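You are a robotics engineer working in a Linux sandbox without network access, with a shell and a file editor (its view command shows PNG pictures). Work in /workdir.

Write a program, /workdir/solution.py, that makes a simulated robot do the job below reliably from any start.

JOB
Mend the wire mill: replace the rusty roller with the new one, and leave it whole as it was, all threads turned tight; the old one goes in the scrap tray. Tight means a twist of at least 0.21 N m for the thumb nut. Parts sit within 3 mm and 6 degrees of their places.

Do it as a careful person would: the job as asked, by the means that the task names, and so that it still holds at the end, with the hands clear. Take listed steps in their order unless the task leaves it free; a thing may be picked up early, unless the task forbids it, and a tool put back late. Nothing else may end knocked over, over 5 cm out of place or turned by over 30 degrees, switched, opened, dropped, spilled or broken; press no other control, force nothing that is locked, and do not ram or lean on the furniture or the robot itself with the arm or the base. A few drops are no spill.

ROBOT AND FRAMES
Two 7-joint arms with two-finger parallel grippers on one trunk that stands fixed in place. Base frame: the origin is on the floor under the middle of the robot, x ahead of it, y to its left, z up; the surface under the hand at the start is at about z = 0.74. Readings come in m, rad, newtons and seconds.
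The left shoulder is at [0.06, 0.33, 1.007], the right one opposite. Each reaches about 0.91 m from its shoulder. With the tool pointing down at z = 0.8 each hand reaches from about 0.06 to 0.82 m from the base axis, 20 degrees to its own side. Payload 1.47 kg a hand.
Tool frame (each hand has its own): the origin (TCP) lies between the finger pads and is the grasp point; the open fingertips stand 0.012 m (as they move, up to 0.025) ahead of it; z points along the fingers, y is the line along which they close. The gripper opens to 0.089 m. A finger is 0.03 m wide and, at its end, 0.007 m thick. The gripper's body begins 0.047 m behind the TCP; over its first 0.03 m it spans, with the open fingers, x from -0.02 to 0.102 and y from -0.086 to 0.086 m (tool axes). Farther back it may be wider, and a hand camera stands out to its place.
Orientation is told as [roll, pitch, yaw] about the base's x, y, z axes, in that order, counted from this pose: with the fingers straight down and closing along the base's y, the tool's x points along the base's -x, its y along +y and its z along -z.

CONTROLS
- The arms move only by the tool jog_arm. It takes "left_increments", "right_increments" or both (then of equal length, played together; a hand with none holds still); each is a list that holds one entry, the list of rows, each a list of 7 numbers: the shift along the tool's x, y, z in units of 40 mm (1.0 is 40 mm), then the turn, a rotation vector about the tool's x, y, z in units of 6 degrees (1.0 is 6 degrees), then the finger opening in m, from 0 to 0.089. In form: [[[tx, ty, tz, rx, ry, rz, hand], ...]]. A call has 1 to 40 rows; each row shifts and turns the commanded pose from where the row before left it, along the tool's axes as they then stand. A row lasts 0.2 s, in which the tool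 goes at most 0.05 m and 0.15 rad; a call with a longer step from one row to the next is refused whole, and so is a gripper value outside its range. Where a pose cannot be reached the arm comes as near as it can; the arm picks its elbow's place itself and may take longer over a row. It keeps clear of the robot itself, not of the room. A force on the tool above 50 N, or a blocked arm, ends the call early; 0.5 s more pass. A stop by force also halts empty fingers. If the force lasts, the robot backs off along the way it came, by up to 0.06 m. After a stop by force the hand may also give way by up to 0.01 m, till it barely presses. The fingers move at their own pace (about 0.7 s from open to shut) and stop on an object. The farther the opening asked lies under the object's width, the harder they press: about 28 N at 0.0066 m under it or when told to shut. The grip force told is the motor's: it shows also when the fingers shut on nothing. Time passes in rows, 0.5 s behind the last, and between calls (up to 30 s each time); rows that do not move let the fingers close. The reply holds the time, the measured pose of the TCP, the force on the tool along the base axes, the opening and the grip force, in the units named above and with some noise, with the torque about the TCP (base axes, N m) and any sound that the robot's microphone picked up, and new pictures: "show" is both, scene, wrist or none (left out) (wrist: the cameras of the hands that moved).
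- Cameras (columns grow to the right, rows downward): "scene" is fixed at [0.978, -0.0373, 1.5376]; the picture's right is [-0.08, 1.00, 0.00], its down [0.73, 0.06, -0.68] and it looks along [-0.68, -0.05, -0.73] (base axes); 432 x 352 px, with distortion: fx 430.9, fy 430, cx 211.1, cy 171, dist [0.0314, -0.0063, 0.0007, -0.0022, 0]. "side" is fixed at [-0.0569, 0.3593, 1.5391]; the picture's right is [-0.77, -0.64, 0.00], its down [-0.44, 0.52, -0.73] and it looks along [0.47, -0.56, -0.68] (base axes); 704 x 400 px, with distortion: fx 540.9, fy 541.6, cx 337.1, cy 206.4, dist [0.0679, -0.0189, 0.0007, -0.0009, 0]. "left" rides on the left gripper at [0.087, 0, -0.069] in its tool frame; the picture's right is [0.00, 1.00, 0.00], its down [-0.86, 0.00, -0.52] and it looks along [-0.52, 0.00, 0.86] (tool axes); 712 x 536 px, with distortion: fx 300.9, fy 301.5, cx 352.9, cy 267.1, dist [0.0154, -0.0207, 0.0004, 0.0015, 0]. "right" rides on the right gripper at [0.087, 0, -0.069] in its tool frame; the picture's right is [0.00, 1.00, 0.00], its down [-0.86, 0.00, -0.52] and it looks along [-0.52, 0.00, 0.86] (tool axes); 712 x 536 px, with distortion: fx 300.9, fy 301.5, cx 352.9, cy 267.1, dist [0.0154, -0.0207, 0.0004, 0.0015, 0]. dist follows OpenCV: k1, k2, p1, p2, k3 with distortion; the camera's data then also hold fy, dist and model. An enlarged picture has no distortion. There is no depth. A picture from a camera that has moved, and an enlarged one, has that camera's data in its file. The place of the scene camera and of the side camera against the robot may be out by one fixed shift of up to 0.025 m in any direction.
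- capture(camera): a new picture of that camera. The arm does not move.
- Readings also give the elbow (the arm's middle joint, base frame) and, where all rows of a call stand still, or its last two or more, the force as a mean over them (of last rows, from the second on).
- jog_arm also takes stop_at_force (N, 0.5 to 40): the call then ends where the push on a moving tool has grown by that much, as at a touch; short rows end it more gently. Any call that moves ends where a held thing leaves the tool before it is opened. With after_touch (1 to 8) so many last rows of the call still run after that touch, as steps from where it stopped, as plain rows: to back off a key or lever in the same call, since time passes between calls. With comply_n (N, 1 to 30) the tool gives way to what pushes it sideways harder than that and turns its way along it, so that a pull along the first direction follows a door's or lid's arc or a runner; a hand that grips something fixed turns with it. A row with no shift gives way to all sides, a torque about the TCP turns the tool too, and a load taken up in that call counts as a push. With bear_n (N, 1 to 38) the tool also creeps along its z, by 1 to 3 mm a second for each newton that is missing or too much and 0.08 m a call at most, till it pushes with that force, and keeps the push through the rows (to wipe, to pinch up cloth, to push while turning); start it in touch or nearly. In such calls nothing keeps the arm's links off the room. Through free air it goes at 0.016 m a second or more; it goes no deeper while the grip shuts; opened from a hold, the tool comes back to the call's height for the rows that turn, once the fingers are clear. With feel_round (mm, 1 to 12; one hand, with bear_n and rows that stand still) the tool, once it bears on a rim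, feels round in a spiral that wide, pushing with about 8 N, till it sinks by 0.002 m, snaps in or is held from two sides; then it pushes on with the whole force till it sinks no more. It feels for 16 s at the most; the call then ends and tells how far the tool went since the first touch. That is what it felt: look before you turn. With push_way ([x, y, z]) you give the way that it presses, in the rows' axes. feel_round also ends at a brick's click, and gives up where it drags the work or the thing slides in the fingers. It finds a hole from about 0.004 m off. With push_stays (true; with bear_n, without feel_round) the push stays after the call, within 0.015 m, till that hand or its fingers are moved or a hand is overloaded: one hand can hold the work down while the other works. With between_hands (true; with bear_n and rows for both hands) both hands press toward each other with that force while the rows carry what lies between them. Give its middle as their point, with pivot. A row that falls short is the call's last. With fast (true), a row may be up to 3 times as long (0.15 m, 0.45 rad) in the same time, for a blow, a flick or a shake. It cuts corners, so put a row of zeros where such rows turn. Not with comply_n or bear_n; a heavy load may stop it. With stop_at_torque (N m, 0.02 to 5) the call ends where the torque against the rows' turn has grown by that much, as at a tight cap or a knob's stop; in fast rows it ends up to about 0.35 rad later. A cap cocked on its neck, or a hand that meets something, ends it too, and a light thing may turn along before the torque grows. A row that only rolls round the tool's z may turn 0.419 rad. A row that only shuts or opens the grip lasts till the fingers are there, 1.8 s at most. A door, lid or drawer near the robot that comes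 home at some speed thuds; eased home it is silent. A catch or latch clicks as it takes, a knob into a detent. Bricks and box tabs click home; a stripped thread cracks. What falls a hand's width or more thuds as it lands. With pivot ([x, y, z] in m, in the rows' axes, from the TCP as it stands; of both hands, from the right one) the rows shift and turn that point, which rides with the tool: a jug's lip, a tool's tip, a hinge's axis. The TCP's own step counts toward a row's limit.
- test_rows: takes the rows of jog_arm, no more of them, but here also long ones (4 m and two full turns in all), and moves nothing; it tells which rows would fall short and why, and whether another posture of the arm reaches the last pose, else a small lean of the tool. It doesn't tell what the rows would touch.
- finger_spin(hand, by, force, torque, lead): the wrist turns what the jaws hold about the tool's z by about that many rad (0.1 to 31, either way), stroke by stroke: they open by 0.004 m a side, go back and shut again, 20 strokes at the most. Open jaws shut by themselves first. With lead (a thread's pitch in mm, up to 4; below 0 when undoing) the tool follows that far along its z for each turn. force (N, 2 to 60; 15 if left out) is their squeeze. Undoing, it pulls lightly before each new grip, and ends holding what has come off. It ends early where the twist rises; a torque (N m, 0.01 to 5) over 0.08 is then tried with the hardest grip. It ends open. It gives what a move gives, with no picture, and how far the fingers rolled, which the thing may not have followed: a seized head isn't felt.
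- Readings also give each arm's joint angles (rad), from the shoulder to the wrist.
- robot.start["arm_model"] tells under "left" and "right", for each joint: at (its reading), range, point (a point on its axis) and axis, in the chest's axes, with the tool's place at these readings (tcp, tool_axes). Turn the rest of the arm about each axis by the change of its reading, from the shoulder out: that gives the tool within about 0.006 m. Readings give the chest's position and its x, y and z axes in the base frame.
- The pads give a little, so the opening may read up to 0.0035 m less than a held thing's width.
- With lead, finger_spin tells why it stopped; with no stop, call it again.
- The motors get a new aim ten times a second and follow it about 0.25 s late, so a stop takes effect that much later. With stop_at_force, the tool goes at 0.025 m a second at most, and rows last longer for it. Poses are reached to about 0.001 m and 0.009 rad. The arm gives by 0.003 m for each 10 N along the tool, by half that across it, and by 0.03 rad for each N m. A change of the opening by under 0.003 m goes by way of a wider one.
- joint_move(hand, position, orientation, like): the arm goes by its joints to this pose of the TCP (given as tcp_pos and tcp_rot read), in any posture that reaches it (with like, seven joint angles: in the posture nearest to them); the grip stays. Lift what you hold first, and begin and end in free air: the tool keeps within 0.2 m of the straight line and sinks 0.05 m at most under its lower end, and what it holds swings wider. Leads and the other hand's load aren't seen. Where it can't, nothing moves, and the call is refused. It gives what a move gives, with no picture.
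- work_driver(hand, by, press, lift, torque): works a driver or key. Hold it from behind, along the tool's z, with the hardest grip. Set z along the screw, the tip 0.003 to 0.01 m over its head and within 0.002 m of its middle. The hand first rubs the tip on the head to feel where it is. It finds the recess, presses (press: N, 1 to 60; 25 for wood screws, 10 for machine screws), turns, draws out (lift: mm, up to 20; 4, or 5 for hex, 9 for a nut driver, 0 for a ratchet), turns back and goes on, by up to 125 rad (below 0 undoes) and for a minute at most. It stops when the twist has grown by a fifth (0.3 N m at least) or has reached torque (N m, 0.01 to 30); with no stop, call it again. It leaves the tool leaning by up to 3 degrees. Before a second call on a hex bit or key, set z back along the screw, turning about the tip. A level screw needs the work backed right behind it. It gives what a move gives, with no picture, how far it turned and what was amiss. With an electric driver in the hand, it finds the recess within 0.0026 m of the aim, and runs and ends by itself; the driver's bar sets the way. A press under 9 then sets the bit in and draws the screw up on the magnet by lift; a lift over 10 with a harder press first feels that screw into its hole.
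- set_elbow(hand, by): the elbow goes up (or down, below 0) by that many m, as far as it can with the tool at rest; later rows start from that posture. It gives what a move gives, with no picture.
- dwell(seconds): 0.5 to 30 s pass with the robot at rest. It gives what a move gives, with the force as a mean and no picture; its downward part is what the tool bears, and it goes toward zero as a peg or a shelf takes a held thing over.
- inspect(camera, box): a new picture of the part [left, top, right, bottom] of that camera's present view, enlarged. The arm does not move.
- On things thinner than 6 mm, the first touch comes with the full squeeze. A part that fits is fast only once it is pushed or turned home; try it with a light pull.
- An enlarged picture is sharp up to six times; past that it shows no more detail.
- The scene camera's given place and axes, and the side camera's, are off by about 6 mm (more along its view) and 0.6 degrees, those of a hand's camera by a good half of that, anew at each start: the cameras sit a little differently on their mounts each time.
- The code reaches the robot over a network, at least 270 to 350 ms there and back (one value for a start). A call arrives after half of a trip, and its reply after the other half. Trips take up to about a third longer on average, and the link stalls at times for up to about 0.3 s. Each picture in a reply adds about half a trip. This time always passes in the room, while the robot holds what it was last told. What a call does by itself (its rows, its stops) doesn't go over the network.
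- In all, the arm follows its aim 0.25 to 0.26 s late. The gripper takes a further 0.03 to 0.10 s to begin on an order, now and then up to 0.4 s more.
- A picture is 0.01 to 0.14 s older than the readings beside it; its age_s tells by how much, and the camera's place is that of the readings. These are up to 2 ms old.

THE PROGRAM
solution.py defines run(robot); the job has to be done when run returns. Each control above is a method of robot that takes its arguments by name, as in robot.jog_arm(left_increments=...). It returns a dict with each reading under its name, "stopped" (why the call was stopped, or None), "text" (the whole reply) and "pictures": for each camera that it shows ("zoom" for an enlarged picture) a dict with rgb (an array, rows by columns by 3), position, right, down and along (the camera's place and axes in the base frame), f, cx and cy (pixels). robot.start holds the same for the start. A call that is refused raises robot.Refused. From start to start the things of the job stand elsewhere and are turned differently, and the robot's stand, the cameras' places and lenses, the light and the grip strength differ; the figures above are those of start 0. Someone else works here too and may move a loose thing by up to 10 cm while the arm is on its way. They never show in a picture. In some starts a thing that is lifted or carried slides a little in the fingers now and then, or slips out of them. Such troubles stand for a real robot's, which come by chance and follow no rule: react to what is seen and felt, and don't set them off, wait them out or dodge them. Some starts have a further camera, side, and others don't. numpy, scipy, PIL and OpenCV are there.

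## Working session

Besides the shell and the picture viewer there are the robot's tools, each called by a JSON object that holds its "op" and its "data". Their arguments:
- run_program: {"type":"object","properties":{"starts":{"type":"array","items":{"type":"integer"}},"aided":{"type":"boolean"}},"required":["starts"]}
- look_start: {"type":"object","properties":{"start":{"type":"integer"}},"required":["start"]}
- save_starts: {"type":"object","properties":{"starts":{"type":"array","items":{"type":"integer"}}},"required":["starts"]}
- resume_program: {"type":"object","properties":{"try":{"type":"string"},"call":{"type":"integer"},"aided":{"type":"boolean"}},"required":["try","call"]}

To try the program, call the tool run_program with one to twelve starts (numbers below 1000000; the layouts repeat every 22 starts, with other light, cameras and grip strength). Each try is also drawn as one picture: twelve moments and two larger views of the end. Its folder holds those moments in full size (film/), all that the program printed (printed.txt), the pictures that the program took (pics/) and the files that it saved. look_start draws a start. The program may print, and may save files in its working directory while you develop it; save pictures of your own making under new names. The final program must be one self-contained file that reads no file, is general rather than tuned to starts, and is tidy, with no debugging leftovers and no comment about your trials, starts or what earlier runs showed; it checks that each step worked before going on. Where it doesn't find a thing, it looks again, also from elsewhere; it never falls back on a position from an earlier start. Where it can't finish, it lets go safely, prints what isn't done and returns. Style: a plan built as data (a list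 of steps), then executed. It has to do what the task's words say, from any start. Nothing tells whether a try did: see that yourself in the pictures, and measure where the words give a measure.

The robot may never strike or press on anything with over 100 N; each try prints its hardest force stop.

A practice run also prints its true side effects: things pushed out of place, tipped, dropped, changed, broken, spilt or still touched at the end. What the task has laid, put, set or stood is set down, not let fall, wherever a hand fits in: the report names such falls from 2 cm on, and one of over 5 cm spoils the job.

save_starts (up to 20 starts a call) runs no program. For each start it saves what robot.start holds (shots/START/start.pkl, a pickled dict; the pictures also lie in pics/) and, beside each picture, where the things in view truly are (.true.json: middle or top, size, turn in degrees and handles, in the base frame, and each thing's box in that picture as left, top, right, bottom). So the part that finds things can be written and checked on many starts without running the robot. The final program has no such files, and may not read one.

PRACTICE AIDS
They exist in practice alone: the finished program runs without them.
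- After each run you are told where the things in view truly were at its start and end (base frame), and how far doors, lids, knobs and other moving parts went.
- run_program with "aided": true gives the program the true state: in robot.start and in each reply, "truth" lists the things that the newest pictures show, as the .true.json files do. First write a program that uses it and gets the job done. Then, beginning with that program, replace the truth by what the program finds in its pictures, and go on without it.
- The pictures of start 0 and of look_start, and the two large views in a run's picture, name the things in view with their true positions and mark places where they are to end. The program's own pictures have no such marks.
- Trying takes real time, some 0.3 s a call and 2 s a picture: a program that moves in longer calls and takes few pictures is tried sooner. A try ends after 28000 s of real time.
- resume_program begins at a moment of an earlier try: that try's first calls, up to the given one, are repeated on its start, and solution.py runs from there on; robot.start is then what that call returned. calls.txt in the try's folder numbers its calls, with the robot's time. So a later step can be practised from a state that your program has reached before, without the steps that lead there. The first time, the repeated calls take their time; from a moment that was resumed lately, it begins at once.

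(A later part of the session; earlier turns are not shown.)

```bash
cd /workdir && sed -n 1,380p src/e*.py
```

```text
# ------------------------------------------------------------------ taking and leaving parts

GRIP_HEIGHT = 16.5 * MM                 # of the tool over a part's origin
HOVER = 0.075
STEEPEST = 58 * DEG                     # slant of the hand
RAMP = 0.2                              # slope of the fingers' way from which one is under the part
WORK_AREA = np.array([0.32, 0.245])     # along and across the mill, from its middle
PITCHES = [tilt(pitch=angle * DEG) for angle in (0, -15, 15, -32, 32, -45, 45, 56)]
ROOMS = [(12, 17), (7, 17), (6, 10), (2, 10), (2, 6)]   # mm round the hand; mm between fingers and part

# A way to take a part. The grip is the tool's pose in the part's frame, and the width is that of
# the part between the fingers. A direct way leads straight to the part's goal.
Way = namedtuple("Way", "cost arm grip width direct opening")


def bite(shape, grip):
    """How far a grip has a part's core inside the edges of the finger pads."""
    x, _, z = apply(inv(grip), shape.core).T
    return np.minimum(FINGER_TIP - z, 15 * MM - np.abs(x)).max()


def grips(part, place):
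    """Yields the cost, the grip and the width for each way to put the fingers round a part."""
    shape = part.shape
    pitches, shifts = (PITCHES[:1], [0]) if part.mounted else (PITCHES, shape.shifts)
    for span in shape.spans @ place[:3, :3].T:
        width = round(norm(span), 3)
        if abs(span[2]) > width * (0.1 if part.mounted else 0.55):
            continue
        level = pose(place[:3, 3], np.arctan2(-span[0], span[1])) @ tilt(np.arcsin(span[2] / width))
        along = (level if shape is NUT else place)[:3, 0]
        for pitch, shift in product(pitches, shifts):
            tool = pose(along * shift) @ level @ pitch @ pose((0, 0, GRIP_HEIGHT)) @ DOWN
            lift = max(TABLE_HEIGHT + MM - apply(tool, hand_hull(width + 0.01))[:, 2].min(), 0)
            grip, slant = inv(place) @ raised(tool, lift), lean(tool @ DOWN)
            depth, body = bite(shape, grip), apply(inv(grip), shape.skin)
            if slant < STEEPEST and depth > 3 * MM and (body[:, 2].min() > -0.04 or all(
                    solid.distance(body).min() > 3 * MM for solid in [*PALM, CAMERA])):
                yield 50 * abs(shift) + 3 * slant + 150 * max(8 * MM - depth, 0), grip, width


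def releases(shape, grip, width):
    """The lies in which a hand with this grip can set a part on the table, as (lean, up) pairs.

    A part that falls the last bit must not do so onto a finger, or it rolls down it.
    """
    ups = shape.ups @ grip[:3, :3]
    fall = ((apply(inv(grip), shape.hull) @ ups.T).min(axis=0)
            - (hand_hull(round(width, 3)) @ ups.T).min(axis=0))
    possible = (-ups[:, 2] > np.cos(STEEPEST)) & (fall < np.where(abs(ups[:, 1]) > RAMP, 0, 7 * MM))
    costs = shape.leans + 0.1 * ups[:, 2] + 20 * np.maximum(fall, 0)
    return [(shape.leans[k], shape.ups[k]) for k in np.argsort(costs) if possible[k]]


class Handling(Bench):
    """Picking parts up wherever they lie, and putting them down on the table."""

    def misgiving(self, tool):
        """What it costs to go for a pose again, or for one like it, that has not worked out."""
        return sum(4 * np.exp(-distance(tool, other) / 0.02) for other in self.failed)

    def nearest_goal(self, arm, grip, goals, terrain):
        """The cost and the pose of the goal that suits an upright hand with this grip best."""
        found = [(np.inf, None)]
        for goal in goals:
            tool = goal @ grip
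            if (-tool[2, 2] > np.cos(10 * DEG) and arm.strain(tool) <= 1
                    and terrain.headroom(tool, hand_skin(AJAR), 4 * MM) > -MM):
                found.append((arm.strain(tool) + 3 * lean(tool @ DOWN), goal))
        return min(found, key=lambda option: option[0])

    def prospects(self, part, place, goals, arms):
        """The ways to take a part that lies like this, the best first, not minding what is near.

        Next best to a direct way is one that can lay the part down more nearly the right way up.
        """
        found, terrain = [], self.terrain(part)
        for cost, grip, width in grips(part, place):
            lies = releases(part.shape, grip, width)
            detour = 4 + 4 * (lies[0][0] if lies else TURN)
            for arm in [self.fitter] if part.mounted else self.arms:
                onward, _ = self.nearest_goal(arm, grip, goals * (arm in arms), terrain)
                total = cost + min(onward, detour) + (arm is not self.busy)
                found.append(Way(total, arm, grip, width, onward < detour, None))
        return sorted(found, key=lambda way: way.cost)

    def fitted(self, way, part, place):
        """A way with its opening and its full cost, or None if the hand cannot get there."""
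        tool, terrain = place @ way.grip, self.terrain(part)
        strain = way.arm.strain(tool)
        for crowding, (margin, room) in enumerate(ROOMS if strain <= 1 else []):
            opening = round(way.width + room * MM, 3)
            lift = max(0, *(MM - terrain.headroom(tool @ pose((0, 0, -back)), hand_skin(opening),
                                                  margin * MM) for back in (0, 0.025, 0.05, HOVER)))
            grip = inv(place) @ raised(tool, lift)
            if lift < 6 * MM and bite(part.shape, grip) > 3 * MM:
                cost = way.cost + strain + 0.5 * crowding + 100 * lift + self.misgiving(tool)
                return way._replace(cost=cost, grip=grip, opening=opening)
        return None

    def choose(self, part, ways):
        """The best way to take a part where it is, or None. The hand prefers to stay put."""
        choice = None
        for way in ways:
            if choice and way.cost - 1 > choice.cost:
                break
            way = self.fitted(way, part, part.pose)
            if way:
                way = way._replace(cost=way.cost - self.is_before(way.arm, part, way.grip))
                choice = way if not choice or way.cost < choice.cost else choice
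        return choice

    def fetch(self, part, goals, arms):
        """Gets a part into one of these hands so that it can be brought to one of the goals.

        If need be, the part is first turned the right way up, or laid somewhere else.
        """
        for _ in range(8):
            way = self.take(part, goals, arms)
            if way.direct:
                return way.arm
            self.park(way.arm, goals, arms)
        raise Trouble(f"the {part.name} does not come to lie well")

    def take(self, part, goals=(), arms=()):
        """Picks a part up, once it has been seen from close by. Returns the way that it did."""
        seen = False
        for _ in range(12):
            way = self.choose(part, self.prospects(part, part.pose, list(goals), arms))
            note("way", part.name, way and (way.arm.side, "cost %.2f" % way.cost, way.direct, way.opening, describe(part.pose @ way.grip @ DOWN)))  #DEV
            if way is None:
                self.drag(part)
                seen = False
                continue
            self.failed.append(part.pose @ way.grip)
            if seen and self.is_before(way.arm, part, way.grip):
                self.pick(way, part)
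                self.failed.pop()
                return way
            seen = self.approach(way.arm, part, way.grip, way.opening)
            self.failed.pop()
        raise Trouble(f"the {part.name} is not to be caught")

    def before(self, arm, part, grip):
        return arm.behind(part.pose @ grip, 0.1 if part.mounted else HOVER)

    def is_before(self, arm, part, grip):
        return arm is self.busy and arm.miss(self.before(arm, part, grip)) < 12 * MM

    def approach(self, arm, part, grip, opening):
        """Holds the open hand before a part and looks. Tells whether it was seen from there."""
        self.travel(arm, self.before(arm, part, grip))
        arm.grip(opening)
        if part.mounted:
            self.check_seat(part, self.look(arm))
            return True
        seen = self.follow_up(part, self.look(arm))
        if part.mounted:
            raise Trouble(f"the {part.name} is back in its seat")
        return seen

    def reach_in(self, arm, part, tool):
        """Brings the hand from before a pose to it. Tells whether nothing was in the way."""
        arm.settle(arm.behind(tool, min(norm(arm.tool[:3, 3] - tool[:3, 3]), HOVER)), 1.5 * MM)
        return not arm.feel(tool, 5)

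    def pick(self, way, part):
        arm, tool = way.arm, part.pose @ way.grip
        arm.grip(way.opening)
        if not self.reach_in(arm, part, tool):
            arm.follow([arm.behind(arm.tool, 0.04)], 0.015)
            raise Trouble(f"the fingers met something on their way to the {part.name}")
        arm.settle(tool, 0.7 * MM)
        arm.grip(min(SHUT, round(way.width - 0.01, 3)))
        if not arm.holds_something():
            raise Trouble(f"the fingers missed the {part.name}")
        arm.load, arm.hold = part, inv(arm.tool) @ part.pose
        arm.hold[1, 3] = 0
        part.mounted = False
        if not self.lift_out(arm):
            raise Trouble(f"the {part.name} is stuck")

    def drags(self, part):
        """Yields the cost, the arm, the tool's pose and the shift for ways to drag a part."""
        terrain, skin = self.terrain(part), apply(part.pose, part.shape.skin)
        middle = part.pose[:2, 3]
        top = (*middle, skin[norm(skin[:, :2] - middle, axis=1) < 16 * MM, 2].max())
        shifts = []
        for shift in ring(0.05, 0, 16):
            path = np.concatenate([skin + shift * share for share in (0.2, 0.4, 0.7, 1)])
            rubbing = np.mean(terrain.heights(path) > path[:, 2] + 2 * MM)
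            crowding = np.mean([terrain.heights(skin + shift, margin) > TABLE_HEIGHT + MM
                                for margin in (0.006, 0.018, 0.03)])
            shifts.append((20 * rubbing + 2 * crowding + 20 * self.outside(skin + shift, 0.03).max(), shift))
        shifts.sort(key=lambda option: option[0])

        def fits(tool):
            return arm.strain(tool) <= 1 and terrain.headroom(tool, hand_skin(0), 2 * MM) > 0

        for arm, (yaw, roll, pitch) in product(
                self.arms, grid(range(0, 360, 15), (0, -5, 5, -12, 12, -25, 25), (0, 20, 40)) * DEG):
            tool = (pose(top, heading(self.mill.pose) + yaw) @ tilt(roll) @ tilt(pitch=pitch)
                    @ pose((-14 * MM * (pitch > 0), 0, FINGER_TIP)) @ DOWN)
            if fits(tool) and fits(tool @ pose((0, 0, -HOVER / 2))):
                effort = arm.strain(tool) + pitch + 2 * abs(roll) + self.misgiving(tool)
                yield from islice(((cost + effort, arm, tool, shift) for cost, shift in shifts[:5]
                                   if fits(pose(shift / 2) @ tool) and fits(pose(shift) @ tool)), 1)

    def drag(self, part):
        """Presses the shut fingertips on a part that they cannot grip, and draws it into the open."""
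        _, arm, tool, shift = min(self.drags(part), key=lambda option: option[0], default=[None] * 4)
        if arm is None:
            raise Trouble(f"no hand can get at the {part.name}")
        note("drag", part.name, arm.side, "cost %.2f" % _, describe(tool @ DOWN), shift)  #DEV
        before = part.pose
        self.failed.append(tool)
        if (not self.approach(arm, part, inv(before) @ tool, OPEN)
                or norm(part.pose[:3, 3] - before[:3, 3]) > 6 * MM):
            self.failed.pop()
            return
        tool = pose(part.pose[:3, 3] - before[:3, 3]) @ tool
        arm.grip(0.0)
        if self.reach_in(arm, part, raised(tool, 8 * MM)) and arm.feel(raised(tool, -8 * MM), 3, 2 * MM):
            to_tool = arm.tool[:3, :3].T
            arm.jog([np.r_[to_tool @ shift / 10, 0, 0, 0]] * 10, push_way=(-to_tool[:, 2]).tolist(),
                    bear_n=8 if part.shape is NUT else 18)
            part.pose = pose((arm.tool - tool)[:3, 3] * (1, 1, 0)) @ part.pose
        part.fell_at = part.pose[:2, 3]
        arm.follow([arm.behind(arm.tool, height) for height in (0.01, HOVER)], 0.025)
        arm.grip(OPEN)
        self.follow_up(part, self.look(arm))

    def depth(self, part, place):
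        """How far a part must rise from a place till it is clear of all round it."""
        return 3 * MM - self.terrain(part).headroom(place, part.shape.skin, 4 * MM)

    def lift_out(self, arm):
        """Lifts the held part gently out of whatever it is in. Tells whether it came free."""
        start, depth = arm.tool, self.depth(arm.load, arm.tool @ arm.hold)
        for _ in range(3 * (depth > 5 * MM)):
            left = start[2, 3] + depth - arm.tool[2, 3]
            if not arm.feel(arm.above(arm.tool, left + 2 * MM), 16):
                break
        return arm.tool[2, 3] > start[2, 3] + depth - 6 * MM

    def check_hold(self, arm):
        """Measures how the part lies in the hand. Returns the view, and whether it was clear."""
        view, part = self.look(arm), arm.load
        if part.shape is NUT:
            close, loose = spread(2, 2, 1.5, 2, 2), spread(7, 7, 5, 12, 12)
        else:
            close, loose = (turned(leeway, arm.hold) for leeway in (
                spread(3, 1, 2, 4, 3, 1.5), spread(12, 1, 8, 12, 14, 2)))
        found = Sighting(0, arm.tool @ arm.hold)
        for leeway in (close, loose, close):
            sighting = self.sight(part, view, found.pose, leeway)
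            if sighting.score > found.score + 0.02:
                found = sighting
        if found.score > FOUND:
            arm.hold = inv(arm.tool) @ found.pose
        note("hold", part.name, "%.2f" % found.score, untwist(arm.hold @ DOWN) / np.repeat([MM, DEG], 3))  #DEV
        return view, found.score > FOUND

    def lower(self, arm, goal):
        """Sets the held part down at a pose. Tells whether it met the surface there."""
        tool = goal @ inv(arm.hold)
        for height, step in ((10 * MM, 5 * MM), (-9 * MM, 2 * MM)):
            touched = arm.feel(raised(tool, height), 4, step)
            if touched:
                break
        note("lowered", touched, describe(arm.tool @ arm.hold), "%.1f" % ((arm.tool[2, 3] - tool[2, 3]) / MM))  #DEV
        if touched and arm.tool[2, 3] - tool[2, 3] < 8 * MM:
            return True
        arm.follow([arm.above(arm.tool, 0.03)], 0.015)
        return False

    def let_go(self, arm):
        """Opens the fingers and draws the hand back, the lower finger first going aside."""
        if arm.load and not arm.load.mounted:
            arm.load.pose = arm.load.shape.plain(arm.tool @ arm.hold)
        arm.load = arm.hold = None
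        across = arm.tool[:3, 1]
        if lean(arm.tool @ DOWN) > 12 * DEG and abs(across[2]) < RAMP:
            arm.follow([raised(arm.tool, 1.5 * MM)])
        arm.grip(arm.clear)
        if abs(across[2]) > RAMP:
            arm.follow([pose(across * across[2] * (-18, -18, 5) * MM) @ arm.tool], 4 * MM)
        arm.follow([arm.behind(arm.tool, height) for height in (0.01, 0.02, 0.03, HOVER)], 0.025)
        arm.grip(max(arm.opening, AJAR - MM))

    def outside(self, points, margin=0.0):
        """How far points are beyond the part of the table that is known to be there."""
        local = np.abs(apply(inv(self.mill.pose), points)[:, :2])
        return np.maximum((local - WORK_AREA).max(axis=1) + margin, 0)

    def free_spots(self, arm, up):
        """Yields poses on bare table where this hand can leave its part, the best first."""
        part, terrain, held = arm.load, self.terrain(), arm.tool @ arm.hold
        lie = part.shape.resting(righted(pose(-held[:3, 3]) @ held, up))
        centres = apply(self.mill.pose, grid(*[np.arange(-end, end, 0.015) for end in WORK_AREA], 0))
        other = next(other for other in self.arms if other is not arm)
        shared = norm(centres[:, :2] - other.shoulder[:2], axis=1) < 0.78
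        outline = apply(lie, part.shape.skin[::len(part.shape.skin) // 30]) * (1, 1, 0)
        near_leaflet = 0 if self.leaflet.pose is None else ramp(
            apply(inv(self.leaflet.pose), centres)[:, 1], -0.25, -0.1)
        spots = []
        for turn in np.arange(-180, 180, 15) * DEG:
            points = (centres[:, None] + apply(pose(yaw=turn), outline)).reshape(-1, 3)
            edge, rough, *heights = [values.reshape(len(centres), -1) for values in (
                self.outside(points, 0.06), self.roughness(points),
                *(terrain.heights(points, margin) for margin in (0.018, 0.03, 0.04)))]
            crowding = (np.max(heights, axis=2) > TABLE_HEIGHT + MM).sum(axis=0)
            costs = (norm(centres[:, :2] - held[:2, 3], axis=1) + 0.04 * abs(turn) + 0.15 * shared
                     + 0.4 * rough.mean(axis=1) + 0.1 * crowding ** 2 + 2 * edge.max(axis=1)
                     + 0.08 * near_leaflet)
            spots += [(costs[k], *centres[k, :2], turn)
                      for k in np.flatnonzero((crowding < 3) & (edge.max(axis=1) < 0.06))]
        for _, x, y, turn in sorted(spots):
            spot = pose((x, y, 0), turn) @ lie
            tool = spot @ inv(arm.hold)
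            if (arm.strain(tool) < 0.88 and self.misgiving(tool) < 0.2
                    and terrain.headroom(tool, hand_skin(arm.clear), 0.015) > -8 * MM):
                yield spot

    def best_spot(self, arm, goals, arms):
        """A free spot for the held part, from which it can be taken on towards its goals."""
        part, grip = arm.load, inv(arm.hold)
        for up in [up for _, up in releases(part.shape, grip, arm.width)[:4]] + [-grip[:3, 2]]:
            spots = self.free_spots(arm, up)
            first = next(spots, None)
            if first is None:
                continue
            after = inv(first) @ part.shape.lying(first)
            ways = self.prospects(part, first @ after, goals, arms) if goals else []
            ways = [way for way in ways[:8] if way.cost < ways[0].cost + 2]
            for spot in chain([first], spots) if ways else ():
                if any(way.arm.strain(spot @ after @ way.grip) < 0.95
                       and self.fitted(way, part, spot @ after) for way in ways):
                    return spot
            return first
        raise Trouble(f"there is no free spot for the {part.name}")

    def park(self, arm, goals=(), arms=()):
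        """Puts the held part down on the table, as nearly the right way up as the hand can."""
        part = arm.load
        if part.fell_at is not None:
            self.check_hold(arm)
        for _ in range(4):
            spot = self.best_spot(arm, goals, arms)
            note("spot", part.name, describe(inv(self.mill.pose) @ spot), describe(spot @ inv(arm.hold) @ DOWN))  #DEV
            self.failed.append(spot @ inv(arm.hold))
            self.travel(arm, arm.above(spot @ inv(arm.hold), 0.04))
            _, clear = self.check_hold(arm)
            arm.settle(arm.above(spot @ inv(arm.hold), 0.035), 3 * MM)
            if self.lower(arm, spot):
                self.failed.pop()
                self.let_go(arm)
                part.pose = part.shape.lying(part.pose)
                part.fell_at = None if clear and lean(part.shape.plain(spot)) < DEG else spot[:2, 3]
                self.follow_up(part, self.look(arm))
                return
        raise Trouble(f"the {part.name} does not come down on the table")

    def check_seat(self, part, view):
        """Makes sure by a view that a part sits in its seat; if not, it counts as fallen."""
        seat = self.seat(part)
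        score, found = self.sight(part, view, seat, spread(3, 3, 3, 2, 2, 2))
        if score < 0.5 or norm(found[:3, 3] - seat[:3, 3]) > 3 * MM:
            part.lose(seat)
            raise Trouble(f"the {part.name} is not seen in its seat")

    def get_ready(self):
        """Puts down what a hand still holds, and looks for any part that has gone astray."""
        arm, self.mistaken = self.busy, []
        if arm and arm.load:
            part, place = arm.load, arm.tool @ arm.hold
            if arm.holds_something() and self.lift_out(arm):
                self.park(arm)
```

```bash
cd /workdir && sed -n 381,700p src/e*.py
```

```text
            else:
                self.let_go(arm)
                part.lose(place)
        elif arm and arm.opening <= SHUT:
            self.let_go(arm)
        for part in self.parts:
            if part.pose is None and part.fell_at is not None:
                self.find(part, [], part.fell_at, 0.3)


# ------------------------------------------------------------------ the job's steps

SNUG, TIGHT = 0.15, (0.33, 0.3, 0.27)   # N m; the lower twists are for fingers that slip
NUDGES = np.r_[np.zeros((2, 3)), ring(1.2 * MM, 0, 6), ring(2.4 * MM, 0, 8)]


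class Job(Handling):
    """The steps of the repair. Each starts from what is known, so it can be run again."""

    def survey(self):
        """Finds the mill, picks the arm that will work on it, then finds the other things."""
        mill = self.mill
        for arm in self.arms:
            arm.swing(arm.rest())
        self.find(mill, self.views, np.array([0.55, 0.0]), 0.6)
        for part in self.mounted():
            part.pose = self.seat(part)
        studs = [self.seat(part) for part in self.parts if part.shape is NUT]
        self.fitter = min(self.arms, key=lambda arm: max(arm.polar(stud)[0] for stud in studs))
        arm, centre = self.fitter, mill.pose[:2, 3]
        for wind in np.array([60, 140, 220, 300]) * DEG:
            self.travel(arm, arm.lookout(centre, SURVEY_HEIGHT, wind))
            self.views.insert(0, self.look(arm))
        mill.pose = max((mill.pose, spun(mill.pose, np.pi)), key=lambda guess: sum(
            self.sight(mill, view, guess, spread(12, 12, 5, yaw=3)).score for view in self.views[:4]))
        self.calibrate(self.views)
        self.find_leaflet(self.views)
        for thing in (self.tray, self.things["new roller"]):
            self.find(thing, self.views, centre, 0.4)

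    # -- out of the mill and into it

    def take_out(self, name):
        """Lifts a part out of the mill and lays it on the table."""
        part = self.things[name]
        for _ in range(4):
            if not part.mounted and self.gap(part, part.pose) > 0.015:
                return
            self.park(self.take(part).arm)
        raise Trouble(f"the {name} does not come to lie clear of the other things")

    def scrap(self, name):
        """Lays a part in the scrap tray."""
        part = self.things[name]

        def places():
            return [part.shape.resting(self.tray.pose @ turn @ tilt(roll * DEG), TABLE_HEIGHT + 4 * MM)
                    for turn in self.tray.shape.symmetries for roll in range(0, 360, 15)]

        if part.fell_at is not None and apart(part.pose, self.tray.pose) < 0.04:
            if not self.choose(part, self.prospects(part, part.pose, [], ())):
                return self.check_scrapped(part, next(self.lookouts(part.pose[:2, 3])))
        arm = self.fetch(part, places(), self.arms)
        for _ in range(4):
            _, place = self.nearest_goal(arm, inv(arm.hold), places(), self.terrain())
            if place is None:
                raise Trouble("this hand cannot get into the scrap tray")
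            self.travel(arm, arm.above(place @ inv(arm.hold), 0.05))
            view, _ = self.check_hold(arm)
            before = self.tray.pose
            if not self.follow_up(self.tray, view):
                continue
            place = self.tray.pose @ inv(before) @ place
            self.travel(arm, arm.above(place @ inv(arm.hold), 0.04))
            if self.lower(arm, place):
                self.let_go(arm)
                part.fell_at = None
                return self.check_scrapped(part, self.look(arm))
        raise Trouble(f"the {name} does not go into the scrap tray")

    def check_scrapped(self, part, view):
        found = self.sight(part, view, part.pose, spread(8, 8, 3, 5, 3, 6))
        tray = self.sight(self.tray, view, self.tray.pose, spread(6, 6, 1, yaw=4))
        if min(found.score, tray.score) < 0.5:
            part.lose(part.pose)
            raise Trouble(f"the {part.name} is not seen in the scrap tray")

    def fetch_for_seat(self, part):
        """Gets a part into the fitter's hand, ready to go into its seat."""
        seat = self.seat(part)
        seats = [seat @ turn for turn in part.shape.symmetries]
        arm = self.fetch(part, seats, [self.fitter])
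        _, nearest = self.nearest_goal(arm, inv(arm.hold), seats, self.terrain())
        if nearest is not None:
            arm.hold = arm.hold @ inv(nearest) @ seat
        return arm

    def line_up(self, arm, nudge):
        """Holds a part just over its seat, off by a nudge. Returns the tool's pose at the seat."""
        part = arm.load
        _, seen = self.check_hold(arm)
        if not seen or lean(arm.hold @ DOWN) > 12 * DEG:
            raise Trouble(f"the {part.name} does not lie well in the hand")
        seat = self.seat(part) @ pose(nudge)
        if part.shape is NUT:
            seat = pose(seat[:3, 3], heading(arm.tool @ arm.hold))
        tool, depth = seat @ inv(arm.hold), self.depth(part, self.seat(part))
        arm.settle(arm.above(tool, depth + 4 * MM), 0.9 * MM)
        arm.settle(arm.above(tool, depth))
        return tool

    def slide_in(self, arm, tool):
        """Lowers the hand till something holds it. Tells whether the part is in its seat then."""
        entered = arm.tool[2, 3] - 9 * MM
        for _ in range(8):
            before = arm.tool[2, 3]
            force, aim = (5, entered - 2 * MM) if before > entered else (12, tool[2, 3] - 4 * MM)
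            arm.feel(raised(arm.tool, aim - before), force, 2.5 * MM)
            if arm.tool[2, 3] < tool[2, 3] + 1.5 * MM or arm.tool[2, 3] > before - 0.7 * MM:
                break
        note("put in", untwist(inv(tool) @ arm.tool) / np.repeat([MM, DEG], 3))  #DEV
        return arm.tool[2, 3] < tool[2, 3] + 2.5 * MM

    def put_in(self, name):
        """Lowers a roller or the bridge into its seat."""
        part = self.things[name]
        if part.mounted:
            return self.look_at_seat(part)
        arm, seat = self.fetch_for_seat(part), self.seat(part)
        self.travel(arm, arm.above(seat @ inv(arm.hold), self.depth(part, seat) + 0.012))
        for nudge in NUDGES:
            if self.slide_in(arm, self.line_up(arm, nudge)):
                part.mounted, part.pose, part.fell_at = True, seat, None
                self.let_go(arm)
                return self.look_at_seat(part)
            if not self.lift_out(arm):
                break
        raise Trouble(f"the {name} does not go into its seat")

    def look_at_seat(self, part):
        arm, wind = self.fitter, np.clip(self.fitter.polar(self.fitter.tool)[3], 1, TURN - 1)
        self.travel(arm, arm.lookout(part.pose[:2, 3], max(part.pose[2, 3] + 0.09, 0.93), wind))
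        self.check_seat(part, self.look(arm))

    # -- threads

    def on_nut(self, nut):
        """The tool's pose, at its present yaw, for a nut on its stud."""
        height = GRIP_HEIGHT + np.clip(nut.height, 0, THREAD_LENGTH)
        return pose(self.seat(nut)[:3, 3] + [0, 0, height], heading(self.fitter.tool @ DOWN)) @ DOWN

    def over_stud(self, nut, way, height):
        """The tool's pose over a nut's seat, wound back for a turn this way."""
        place = self.fitter.polar(raised(self.seat(nut), GRIP_HEIGHT + height))[:3]
        return self.fitter.drawn_in(self.fitter.unpolar(*place, np.pi + way * 110 * DEG))

    def go_to_nut(self, nut, way):
        """Brings the open fingers round a nut on its stud."""
        arm = self.fitter
        self.travel(arm, self.over_stud(nut, way, 0.045))
        arm.grip(OPEN)
        arm.settle(self.over_stud(nut, way, 0.025), 1.2 * MM)
        if arm.feel(self.on_nut(nut), 5):
            raise Trouble(f"the fingers met something on their way to the {nut.name}")

    def regrip(self, nut, way, room):
        """Takes a fresh grip on a nut, with room to turn it so far this way."""
        arm = self.fitter
        arm.roll(-way * min(arm.roll_room(-way), max(room - arm.roll_room(way), 0)), AJAR)
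        arm.settle(self.on_nut(nut), 0.9 * MM)
        arm.grip(SHUT)
        if not arm.holds_something():
            nut.lose(nut.pose)
            raise Trouble(f"the fingers missed the {nut.name}")

    def stroke(self, nut, way, longest=TURN, **stop):
        """Turns a nut as far as the wrist goes. Tells whether a stop ended the turn."""
        arm = self.fitter
        self.regrip(nut, way, longest)
        angle = way * min(arm.roll_room(way), longest)
        # A nut that comes off must not be pressed back, or it catches in its thread again.
        advance = angle / TURN * THREAD_PITCH - (way < 0) * 0.5 * MM
        turned, stopped = arm.roll(angle, SHUT, advance, **stop)
        nut.height -= turned / TURN * THREAD_PITCH
        note("stroke", nut.name, "turned %.2f height %.2f" % (turned, nut.height / MM), stopped)  #DEV
        return stopped

    def comes_off(self):
        """Pulls lightly at the nut in the hand."""
        arm = self.fitter
        start = arm.tool
        stopped = arm.follow([raised(start, 5.5 * MM)], 2 * MM, stop_at_force=5)
        return not stopped and arm.tool[2, 3] > start[2, 3] + 3 * MM

    def unscrew(self, name):
        """Turns a nut off its stud and lays it on the table."""
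        nut, arm = self.things[name], self.fitter
        if not nut.mounted:
            return self.take_out(name)
        self.go_to_nut(nut, -1)
        for _ in range(16):
            if nut.height > THREAD_LENGTH + 1.5 * MM:
                self.stroke(nut, 1, 2.5)
                nut.height = THREAD_LENGTH - 2 * MM
            self.stroke(nut, -1)
            hold = inv(arm.tool) @ raised(self.seat(nut), min(nut.height, THREAD_LENGTH))
            if nut.height > THREAD_LENGTH - 2.5 * MM and self.comes_off():
                nut.mounted, arm.load, arm.hold = False, nut, hold
                return self.park(arm)
        raise Trouble(f"the {name} does not come off")

    def start_thread(self, nut):
        """Sets a nut on its stud and turns it till the thread holds it."""
        arm = self.fetch_for_seat(nut)
        for nudge in NUDGES:
            self.travel(arm, self.over_stud(nut, 1, 0.028))
            tool = self.line_up(arm, nudge)
            if not arm.feel(raised(tool, THREAD_LENGTH - 5 * MM), 3, 1.5 * MM):
                continue
            note("on stud", untwist(inv(tool) @ arm.tool) / np.repeat([MM, DEG], 3))  #DEV
            axis, angles = pose((arm.tool @ arm.hold)[:3, 3]), np.arange(1, 27) * 0.13
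            arm.follow([axis @ pose((0, 0, -angle / TURN * THREAD_PITCH), -angle) @ inv(axis)
                        @ arm.tool for angle in angles])
            if not self.comes_off():
                nut.mounted, nut.pose, nut.fell_at = True, self.seat(nut), None
                nut.height = THREAD_LENGTH - angles[-1] / TURN * THREAD_PITCH
                arm.load = arm.hold = None
                return
        raise Trouble(f"the {nut.name} does not take to its thread")

    def screw_on(self, name):
        """Runs a nut down its stud till it bears on the bridge."""
        nut = self.things[name]
        if nut.mounted:
            self.go_to_nut(nut, 1)
        else:
            self.start_thread(nut)
        for _ in range(12):
            if self.stroke(nut, 1, stop_at_torque=SNUG) and nut.height < 1.5 * MM:
                break
        nut.height = 0
        self.let_go(self.fitter)
        self.look_at_seat(nut)

    def tighten(self, name):
        """Turns a nut that is down, bit by bit, till it bears well over the twist asked for."""
        nut, arm = self.things[name], self.fitter
        if not nut.mounted or nut.height > 1.5 * MM:
            self.screw_on(name)
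        self.go_to_nut(nut, 1)
        for wanted in TIGHT:
            self.regrip(nut, 1, 2.5)
            twists = [0.0]
            while len(twists) < 22 and np.mean(twists[-2:]) < wanted:
                arm.roll(0.16 if twists[-1] < wanted - 0.12 else 0.07, SHUT, rate=0.08)
                twists.append(arm.torque)
            note("twists", twists)  #DEV
            if np.mean(twists[-2:]) >= wanted:
                self.let_go(arm)
                self.look_at_seat(nut)
                return print(f"The {name} bears {np.mean(twists[-2:]):.2f} N m.")
        raise Trouble(f"the {name} does not get tight")

    def withdraw(self):
        """Leaves both hands empty and clear of everything."""
        arm = self.busy or self.arms[0]
        if arm.load and arm.holds_something():
            arm.feel(raised(arm.tool, TABLE_HEIGHT - arm.tool[2, 3]), 5)
        if arm.opening <= SHUT:
            self.let_go(arm)
        self.travel(arm, arm.rest())


# ------------------------------------------------------------------ the plan

PLAN = [
    ("find the mill, the scrap tray and the new roller", Job.survey, ()),
    ("unscrew the crank-side nut", Job.unscrew, ("crank-side nut",)),
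    ("unscrew the other nut", Job.unscrew, ("other nut",)),
    ("lift off the bridge", Job.take_out, ("bridge",)),
    ("take out the grooved roller", Job.take_out, ("grooved roller",)),
    ("lay the rusty roller in the scrap tray", Job.scrap, ("rusty roller",)),
    ("put in the new roller", Job.put_in, ("new roller",)),
    ("put back the grooved roller", Job.put_in, ("grooved roller",)),
    ("put back the bridge", Job.put_in, ("bridge",)),
    ("screw on the crank-side nut", Job.screw_on, ("crank-side nut",)),
    ("screw on the other nut", Job.screw_on, ("other nut",)),
    ("tighten the other nut", Job.tighten, ("other nut",)),
    ("tighten the crank-side nut", Job.tighten, ("crank-side nut",)),
]
ATTEMPTS = 8


def attempt(robot, what, *actions):
    """Runs actions and tells whether they worked; if they did not, prints why."""
    note("=====", what)  #DEV
    try:
        for action in actions:
            action()
        return True
    except (Trouble, robot.Refused) as trouble:
        print(f"Could not {what}: {trouble}.")
        note("TROUBLE", what, trouble)  #DEV
        return False


def run(robot):
    job = Job(robot)
    note_job(job)  #DEV
    for number, (what, step, arguments) in enumerate(PLAN):
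        action, job.failed = partial(step, job, *arguments), []
        if not any(attempt(robot, what, job.get_ready, action) for _ in range(ATTEMPTS)):
            attempt(robot, "put down what is in the hand", job.get_ready)
            print("Not done:", "; ".join(what for what, _, _ in PLAN[number:]) + ".")
            break
    else:
        print("The mill is mended.")
    attempt(robot, "withdraw the hand", job.withdraw)
```

```bash
cd /workdir && cat dev/phys.py && cat dev/hooks.py && cat exp/drop1.py && cat dev/lg.sh
```

```text
"""my own physics bench: drops parts on their way and lets the handling code get them back (perception is truth plus noise)"""
import sys; ARGS=sys.argv[1:]
exec(open('/workdir/dev/fake.py').read().split("if __name__")[0])
import mujoco, traceback
SNAP='/tmp/snaps.pkl'
def collect():
    global F,Job
    out=[]
    for n in eval(ARGS[1]):
        F=Fake(n); J=Job; Job=lambda r:F.job; jog=F.jog_arm; step=[0]
        def spy(**k):
            h='left' if 'left_increments' in k else 'right'; rows=k[h+'_increments'][0]; a=[a for a in F.job.arms if a.side==h][0]
            if h in F.held and a.load and len(k)==1:
                T=F.tool[h]
                for r in rows:
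                    N=T@twist(np.array(r[:6])*np.repeat([.04,6*DEG],3))
                    if norm(N[:3,3]-T[:3,3])>.004: out.append(dict(n=n,step=step[0],side=h,T=T,N=N,held=F.held[h],true=dict(F.true),mounted=[p.name for p in F.job.mounted()],fitter=F.job.fitter.side,known={k:t.pose for k,t in F.job.things.items()}))
                    T=N
            return jog(**k)
        F.jog_arm=spy; F.job.survey()
        for i,(what,f,a) in enumerate(PLAN[1:],1): step[0]=i; f(F.job,*a)
        Job=J; print(n,len(out),'sim %.0f'%F.t,'picks',F.picks,'gap',F.gap,'cpu %.0f'%time.process_time(),flush=True)
    pickle.dump(out,open(SNAP+ARGS[2],'wb'))
def quat(T): return np.roll(Rotation.from_matrix(T[:3,:3]).as_quat(),1)
def S(v): return ' '.join('%.6f'%x for x in v)
def geoms(solids,T=np.eye(4),extra=''):
    o=''
    for s in solids:
        if s.hollow: continue
        if s.axis is None: o+=f'<geom type="box" size="{S(s.half)}" pos="{S(apply(T,s.centre))}" quat="{S(quat(T))}" {extra}/>'
        else: o+=f'<geom type="cylinder" size="{s.half[1]} {s.half[s.axis]}" pos="{S(apply(T,s.centre))}" quat="{S(quat(T@tilt(pitch=np.pi/2*(s.axis==0))))}" {extra}/>'
    return o
class Capped(Exception): pass
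class Phys(Fake):
    def __init__(s,snap,seed):
        Fake.__init__(s,snap['n']); s.rng=rng=np.random.default_rng(seed); job=s.job; s.true=dict(snap['true']); M=s.M; h=snap['side']; name,H=snap['held']; s.name=name
        job.fitter=[a for a in job.arms if a.side==snap['fitter']][0]; job.roughness=lambda p:np.zeros(len(p))
        for k,t in job.things.items(): t.pose=snap['known'][k]; t.mounted=k in snap['mounted']
        job.leaflet.pose=s.true['leaflet']@pose((*rng.normal(0,LEAFERR,2),0),rng.normal(0,LEAFERR*2))
        for a in job.arms: s.tool[a.side]=snap['T'] if a.side==h else a.rest(); s.wind[a.side]=a.polar(s.tool[a.side])[3]; s.w[a.side]=.03 if a.side==h else .041; a.opening=SHUT if a.side==h else .041
        for a in job.arms: a.read(s.reply())
        arm=job.busy=[a for a in job.arms if a.side==h][0]; arm.load,arm.hold=job.things[name],H
        s.true[name]=snap['T']@H; s.free=[p.name for p in job.parts if not p.mounted]
        L=s.true['leaflet']; sheet=L@pose((0,-.0945,0))@tilt(np.pi/2-LEAFLET_LEAN)
        w=geoms([box(350,290,(-30,0))],M@pose((0,.02,0)),'name="table"')+geoms([box(600,100,(-30,0))],M@pose((0,.36,-.0001)))+geoms([Solid((-215,215),(0,305),(-2,0))],sheet,'name="leaflet"')+geoms(TRAY.solids,s.true['scrap tray'])
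        stud=[x for x in MILL.solids if x.half[0]<.004]
        w+=geoms([x for x in MILL.solids if x not in stud],M)+geoms(stud,M,'contype="2" conaffinity="2"')
        for p in job.parts:
            if p.mounted: w+=geoms(p.shape.solids,s.true[p.name]); continue
            P=s.true[p.name]; bits='' if 'roller' not in p.name else 'contype="3" conaffinity="3"'
            w+=f'<body name="{p.name}" pos="{S(P[:3,3])}" quat="{S(quat(P))}"><freejoint/>{geoms(p.shape.solids,extra=bits+" density=%s"%(chr(34)+"8000"+chr(34)))}</body>'
        T=snap['T']; fing=''
        for sg in (-1,1):
            so=[Solid((-15,15),(0,sg*7),(9.6,24.6)),Solid((-15,15),(0,sg*12),(-10,9.6)),Solid((-15,15),(sg*2,sg*26),(-25,-10)),Solid((-15,15),(sg*10,sg*40),(-60,-25))]
            fing+=f'<body name="f{sg}" gravcomp="1"><joint name="j{sg}" type="slide" axis="0 {sg} 0" range="0 .0445" armature="1" damping="120"/>'+geoms(so,extra='contype="4" conaffinity="3" friction="1.1 .006 .0001" condim="4" mass=".02"')+'</body>'
        body=geoms([box(34,48,(-230,-47)),Solid((20,110),(-18,18),(-130,-58)),post(0,0,(-300,-205),100)],extra='contype="4" conaffinity="3" mass=".3"')
        xml=f'''<mujoco><option timestep=".002" integrator="implicitfast" cone="elliptic" impratio="10"/><default><geom friction=".45 .002 .00005" condim="6" solref=".005 1" solimp=".98 .995 .001"/></default>
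        <worldbody>{w}<body name="aim" mocap="true" pos="{S(T[:3,3])}" quat="{S(quat(T))}"/><body name="hand" gravcomp="1" pos="{S(T[:3,3])}" quat="{S(quat(T))}"><freejoint/><inertial pos="0 0 0" mass="3" diaginertia=".03 .03 .03"/>{body}{fing}</body></worldbody>
        <equality><weld body1="aim" body2="hand" solref="-700 -45" solimp=".5 .5 .001" torquescale="1.5"/><joint joint1="j-1" joint2="j1" solref=".004 1" solimp=".99 .99 .001"/></equality>
        <actuator><position joint="j1" kp="17000" forcerange="-56 56"/></actuator></mujoco>'''
        s.m=mujoco.MjModel.from_xml_string(xml); s.d=d=mujoco.MjData(s.m); s.hand=h; s.aim=T; s.knock=0; s.hard=0; s.drops=0
        s.mine={s.m.body(b).id for b in ('hand','f-1','f1')}; s.hb=s.m.body('hand').id
        for j in ('j-1','j1'): d.joint(j).qpos=.0165
        d.ctrl[0]=.0165+rng.uniform(0,.003); v=(snap['N'][:3,3]-T[:3,3])/.2; a=s.m.body(name).dofadr[0]; d.qvel[a:a+3]=v; d.qvel[a+3:a+6]=rng.normal(0,1,3); a=s.m.body('hand').dofadr[0]; d.qvel[a:a+3]=v
        s.go(snap['N'],.2); s.go(raised(snap['N'],.003),1); d.ctrl[0]=.01; s.go(s.aim,3)
        if PLACE:
            L=job.things[name].shape.resting(M@pose((rng.uniform(-.2,-.15),rng.uniform(-.12,0),0),rng.uniform(0,7))@eval(PLACE[1]),.7402); a=s.m.jnt_qposadr[s.m.body(name).jntadr[0]]; d.qpos[a:a+7]=np.r_[L[:3,3],quat(L)]; d.qvel[:]=0; s.go(s.aim,1)
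        s.sync(); s.landed=s.true[name]; s.t=0; s.knock=s.hard=0
        for a in job.arms: a.read(s.reply())
    def body(s,n):
        b=s.d.body(n); T=np.eye(4); T[:3,:3]=b.xmat.reshape(3,3); T[:3,3]=b.xpos; return T
    def sync(s):
        for n in s.free: s.true[n]=s.body(n)
        h=s.hand; a=[a for a in s.job.arms if a.side==h][0]; s.tool[h]=s.body('hand'); s.w[h]=float(2*s.d.joint('j1').qpos[0]); s.wind[h]+=wrap(a.polar(s.tool[h])[3]-s.wind[h])
    def force(s): return -s.d.efc_force[:3].copy()
    def go(s,T,dur,stop=None):
        q0,q1=quat(s.aim),quat(T); q1=q1*np.sign(q0@q1+1e-12); p0=s.aim[:3,3].copy(); n=max(int(dur/.01),1)
        for i in range(1,n+1):
            s.d.mocap_pos[0]=p0+(T[:3,3]-p0)*i/n; q=q0+(q1-q0)*i/n; s.d.mocap_quat[0]=q/norm(q)
            if s.want is not None: s.d.ctrl[0]+=np.clip(s.want-s.d.ctrl[0],-.0005,.0005)
            mujoco.mj_step(s.m,s.d,5); s.t+=.01
            if stop and i%2==0:
                why=stop(s.force())
                if why: s.aim=s.body('aim'); return why
        s.aim=T
    def switch(s,h):
        if h==s.hand: return
        s.hand=h; T=s.aim=s.tool[h]; a=s.m.jnt_qposadr[s.m.body('hand').jntadr[0]]; s.d.qpos[a:a+7]=np.r_[T[:3,3],quat(T)]; s.d.mocap_pos[0]=T[:3,3]; s.d.mocap_quat[0]=quat(T)
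        for j in ('j-1','j1'): s.d.joint(j).qpos=s.w[h]/2
        s.want=s.d.ctrl[0]=s.w[h]/2; mujoco.mj_forward(s.m,s.d)
    def capture(s,camera):
        s.pics+=1; return Fake.capture(s,camera)
    pics=0; want=None
    def jog_arm(s,left_increments=None,right_increments=None,stop_at_force=None,stop_at_torque=None,bear_n=None,push_way=None):
        h='left' if left_increments else 'right'; rows=(left_increments or right_increments)[0]; a=[a for a in s.job.arms if a.side==h][0]; s.switch(h)
        if s.t>900: raise Capped()
        f0=s.force(); why=None; avg=[f0]
        def stop(f):
            avg[0]=.6*avg[0]+.4*f; f=avg[0]; s.hard=max(s.hard,norm(f)) if not bear_n else s.hard
            if norm(f)>50: return 'force'
            if stop_at_force and norm(f-f0)>stop_at_force and way@(f-f0)*SIGN>.5*stop_at_force: return 'asked'
        for r in rows:
            d=np.array(r[:6])*np.repeat([.04,6*DEG],3); assert norm(d[:3])<=.05 and norm(d[3:])<=(.419 if not d[[0,1,3,4]].any() else .15),d
            T=s.aim@twist(d); way=T[:3,3]-s.aim[:3,3]; way/=norm(way)+1e-9
            if a.headway(T)<-.002: note('OUT OF REACH'); break
            dur=max(.2,norm(d[:3])/.025 if stop_at_force else 0)
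            s.want=r[6]/2
            if abs(s.d.ctrl[0]-r[6]/2)>1e-4 and not d.any(): dur=.7
            if bear_n:
                for _ in range(3): s.go(raised(s.aim,-np.clip((bear_n+SIGN*s.force()[2])*6e-5,-.001,.001)),.04)
                T=s.aim@twist(d)
            why=s.go(T,dur,stop)
            if why: break
        if why=='force':
            c6=np.zeros(6); L=[]
            for k,c in enumerate(s.d.contact):
                mujoco.mj_contactForce(s.m,s.d,k,c6)
                if c6[0]>12: L.append((*[s.m.body(s.m.geom_bodyid[g]).name+':'+(s.m.geom(g).name or str(g)) for g in c.geom],round(c6[0]),(apply(inv(s.M),c.pos)*1e3).round().tolist()))
            note('FORCE',s.force().round(),'rows',len(rows),'stop',stop_at_force,bear_n,'row',(d/np.repeat([MM,DEG],3)).round(1),L[:4],sys._getframe(2).f_code.co_name,sys._getframe(3).f_code.co_name,sys._getframe(4).f_code.co_name)
            s.aim=s.body('hand')
        s.go(s.aim,.4); s.sync(); s.t+=.45
        return s.reply(why)
PLACE=os.environ.get('PLACE','').split(':') if 'PLACE' in os.environ else None
SIGN=1; LEAFERR=.002
def noisy(thing,k=1):
    T=F.true[thing.name]; return T if thing.shape in (MILL,TRAY) else T@twist(F.rng.normal(0,1,6)*np.repeat([.0005,.6*DEG],3)*k)
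def p_sight(self,thing,view,guess,leeway):
    T=noisy(thing,.4)
    T=min((T@x for x in (thing.shape.symmetries if thing.shape is not NUT else [pose(yaw=a*DEG) for a in range(0,360,3)])),key=lambda T:distance(guess,T)); e=np.abs(untwist(inv(guess)@T))
    return Sighting(.9,T) if (e<1.2*leeway+spread(2,2,2,3,3,3)).all() else Sighting(.1,guess)
def p_polish(self,thing,view,guess):
    T=noisy(thing,1+(thing.fell_at is not None))
    if norm(T[:3,3]-guess[:3,3])>.014 or T[2,3]<.7: return UNSEEN
    if thing.fell_at is None and min(lean(T@x) for x in thing.shape.symmetries)>8*DEG: return UNSEEN
    still=thing.shape.lying(T)
    return Sighting(.9,still if distance(still,T)<.004 else T)
def p_search(self,thing,views,centre,radius):
    T=F.true[thing.name]
    return p_polish(self,thing,None,T) if views and norm(T[:2,3]-centre)<radius*1.2 else UNSEEN
class Done(Exception): pass
def test(i,snaps,verbose=False):
    global F,note
    rng=np.random.default_rng(i); snap=snaps[rng.integers(len(snaps))]; log=[]
    def note(*a):
        log.append(a[0] if a else '')
        if verbose and not str(a[0]).startswith(('    jog','settle','view','travel')): print('%6.1f'%F.t,*a,'  T',describe(inv(F.M)@F.true[F.name]).replace('0.','.'))
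    F=Phys(snap,i); job=F.job; part=job.things[F.name]; t0=time.process_time(); land=inv(F.M)@F.landed
    where='(%4.0f %4.0f %3.0f) lean %3.0f'%(*land[:3,3]*1e3,min(lean(land@x) for x in part.shape.symmetries)/DEG)
    def finish():
        if part.mounted: return
        if 'rusty' in part.name: return job.scrap(part.name)
        if snap['step']<6 and job.gap(part,part.pose)<.015: job.take_out(part.name)
        if part.shape is NUT:
            arm=job.fetch_for_seat(part); job.travel(arm,job.over_stud(part,1,.028)); job.line_up(arm,np.zeros(3))
        else: job.put_in(part.name)
    why=[]; res='FAIL'
    if F.landed[2,3]<.7: res='floor'
    elif F.w[F.hand]>.024: res='held'
    else:
      for _ in range(ATTEMPTS):
        try: job.get_ready(); finish(); res='ok'; break
        except Trouble as e: why.append(str(e).replace(part.name,'#')); note('TROUBLE',e)
        except Capped: res='CAP'; break
        except Exception: res='CRASH'; traceback.print_exc(); break
    print(i,res,'L%d s%d'%(snap['n'],snap['step']),part.name[:7],where,'t %.0f parks %d drags %d hard %.0f cpu %.0f'%(F.t,log.count('spot'),log.count('drag'),F.hard,time.process_time()-t0),*dict.fromkeys(why),flush=True)
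if __name__=='__main__':
    if ARGS[0]=='collect': collect()
    else:
        snaps=[x for k in 'ab' for x in pickle.load(open(SNAP+k,'rb'))]; snaps=[x for x in snaps if not PLACE or (PLACE[0] in x['held'][0] and x['step']>5 and (x['T'][2,3]>.85))]; Bench.sight=p_sight; Bench.polish=p_polish; Bench.search=p_search; note_view=lambda *a:None
        for i in eval(ARGS[0]): test(i,snaps,len(ARGS)>1)


# ---- DEV
import pickle as _pk, time as _tm
np.set_printoptions(suppress=True, linewidth=200, precision=3)
_LOG = open("log.txt", "w"); _VIEWS = []; _T = [0.0, 0]; _LAST = {}; _JOB = []
DROP = {"p": 0.0, "only": None, "max": 0, "n": 0}
def note(*a):
    print("%6.1f #%d" % tuple(_T), *a, file=_LOG, flush=True)
def note_job(job): _JOB[:] = [job]
def describe(P):
    if P is None: return "-"
    return "(%.4f %.4f %.4f y%.0f p%.0f r%.0f)" % (*P[:3, 3], heading(P) / DEG, -np.arcsin(np.clip(P[2, 0], -1, 1)) / DEG, np.arctan2(P[2, 1], P[2, 2]) / DEG)
def _truth(reply):
    _LAST["now"] = reply.get("truth")
    for t in reply.get("truth") or []:
        if "centre" in t:
            v = (tuple(t["centre"]), t.get("yaw"), t.get("tilt"))
            if v not in _LAST.setdefault(t["name"], [])[-2:]:
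                _LAST[t["name"]].append(v); note("      truth", t["name"], *v)
def note_reply(arm, reply, rows, stop):
    s = arm.side; _T[0] = reply["t"]
    extra = " | ".join(l for l in reply["text"].split("\n") if not l.startswith(("t:", "left_", "right_", "chest")) and "joints allow" not in l)
    note("    jog", s[0], len(rows), stop or "", reply[s + "_tcp_pos"], np.degrees(reply[s + "_tcp_rot"]).round(1), "F", reply[s + "_contact_force"], "Tz", reply[s + "_ft_torque"][2], "w", arm.width, reply[s + "_grasp_force"], "q", np.round(reply[s + "_joint angles"], 2), extra[:200])
def note_view(bench, arm, view):
    _VIEWS.append(dict(call=_T[1], side=arm.side, tool=arm.tool, width=arm.width, mount=arm.mount.copy(), load=arm.load and arm.load.name, hold=arm.hold, truth=_LAST.get("now"),
                       reported=view.reported, things={n: (t.pose, t.mounted, t.fell_at) for n, t in bench.things.items()}))
    _pk.dump(_VIEWS, open("views.pkl", "wb")); note("view", arm.side, len(_VIEWS) - 1)
def note_map(rough):
    cv2.imwrite("rough_map.png", (rough * 255).astype(np.uint8))
CAP = [1900, 600]
class _Cap(Exception): pass
class _Spy:
    def __init__(s, r):
        s._r = r; s.start = r.start; s.Refused = r.Refused
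        s.rng = np.random.default_rng([int(abs(x) * 1e4) for x in r.start["left_tcp_pos"]] + [int(r.start["pictures"]["left"]["f"] * 100), DROP.get("seed", 0)])
    def drop(s, k):
        key = [n for n in k if n.endswith("increments")][0]; rows = k[key][0]
        arm = [a for a in _JOB[0].arms if key.startswith(a.side)][0]
        if not arm.load or DROP["n"] >= DROP["max"] or len(rows) < 4 or len(k) > 1 or (DROP["only"] and not any(o in arm.load.name for o in DROP["only"])): return None
        if arm.load.fell_at is not None or sum(norm(r[:3]) for r in rows) < 1: return None
        hit = np.flatnonzero(s.rng.random(len(rows)) < DROP["p"])
        if not len(hit): return None
        i = min(hit[0], 33); DROP["n"] += 1
        rows = rows[:i] + [r[:6] + [0.045] for r in rows[i:i + 2]] + [[0] * 6 + [0.045]] + [[0] * 6 + [SHUT]] * 3
        o = s._r.jog_arm(**{key: [rows]}); note("DROPPED", arm.load.name, o[arm.side + "_tcp_pos"]); return o
    def __getattr__(s, n):
        f = getattr(s._r, n)
        def call(**k):
            if _T[0] > CAP[0] or _tm.process_time() > CAP[1]: raise _Cap()
            o = (n == "jog_arm" and DROP["p"] and s.drop(k)) or f(**k); _T[1] += 1
            if n == "capture": _truth(o)
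            return o
        return call
_run = run
def run(robot):
    t0 = _tm.process_time(); _truth(robot.start)
    try: _run(_Spy(robot))
    except _Cap: print("CAPPED")
    print("sim time", _T[0], "calls", _T[1], "cpu", round(_tm.process_time() - t0))
DROP.update(p=0.03,max=2,seed=1)
#!/bin/bash
# lg.sh run from to [exclude]
grep -v "  sight\|settle\|${4:- jog \|travel\|view}" runs/$1/log.txt | sed 's/np.float64//g;s/np.True_/True/;s/np.False_/False/;s/  */ /g;s/ q \[.*\]//;s/ roller//g;s/\([ (-]\)0\./\1./g' | awk -v a=$2 -v b=$3 '$1>=a && $1<=b' | cut -c1-${W:-190}
```

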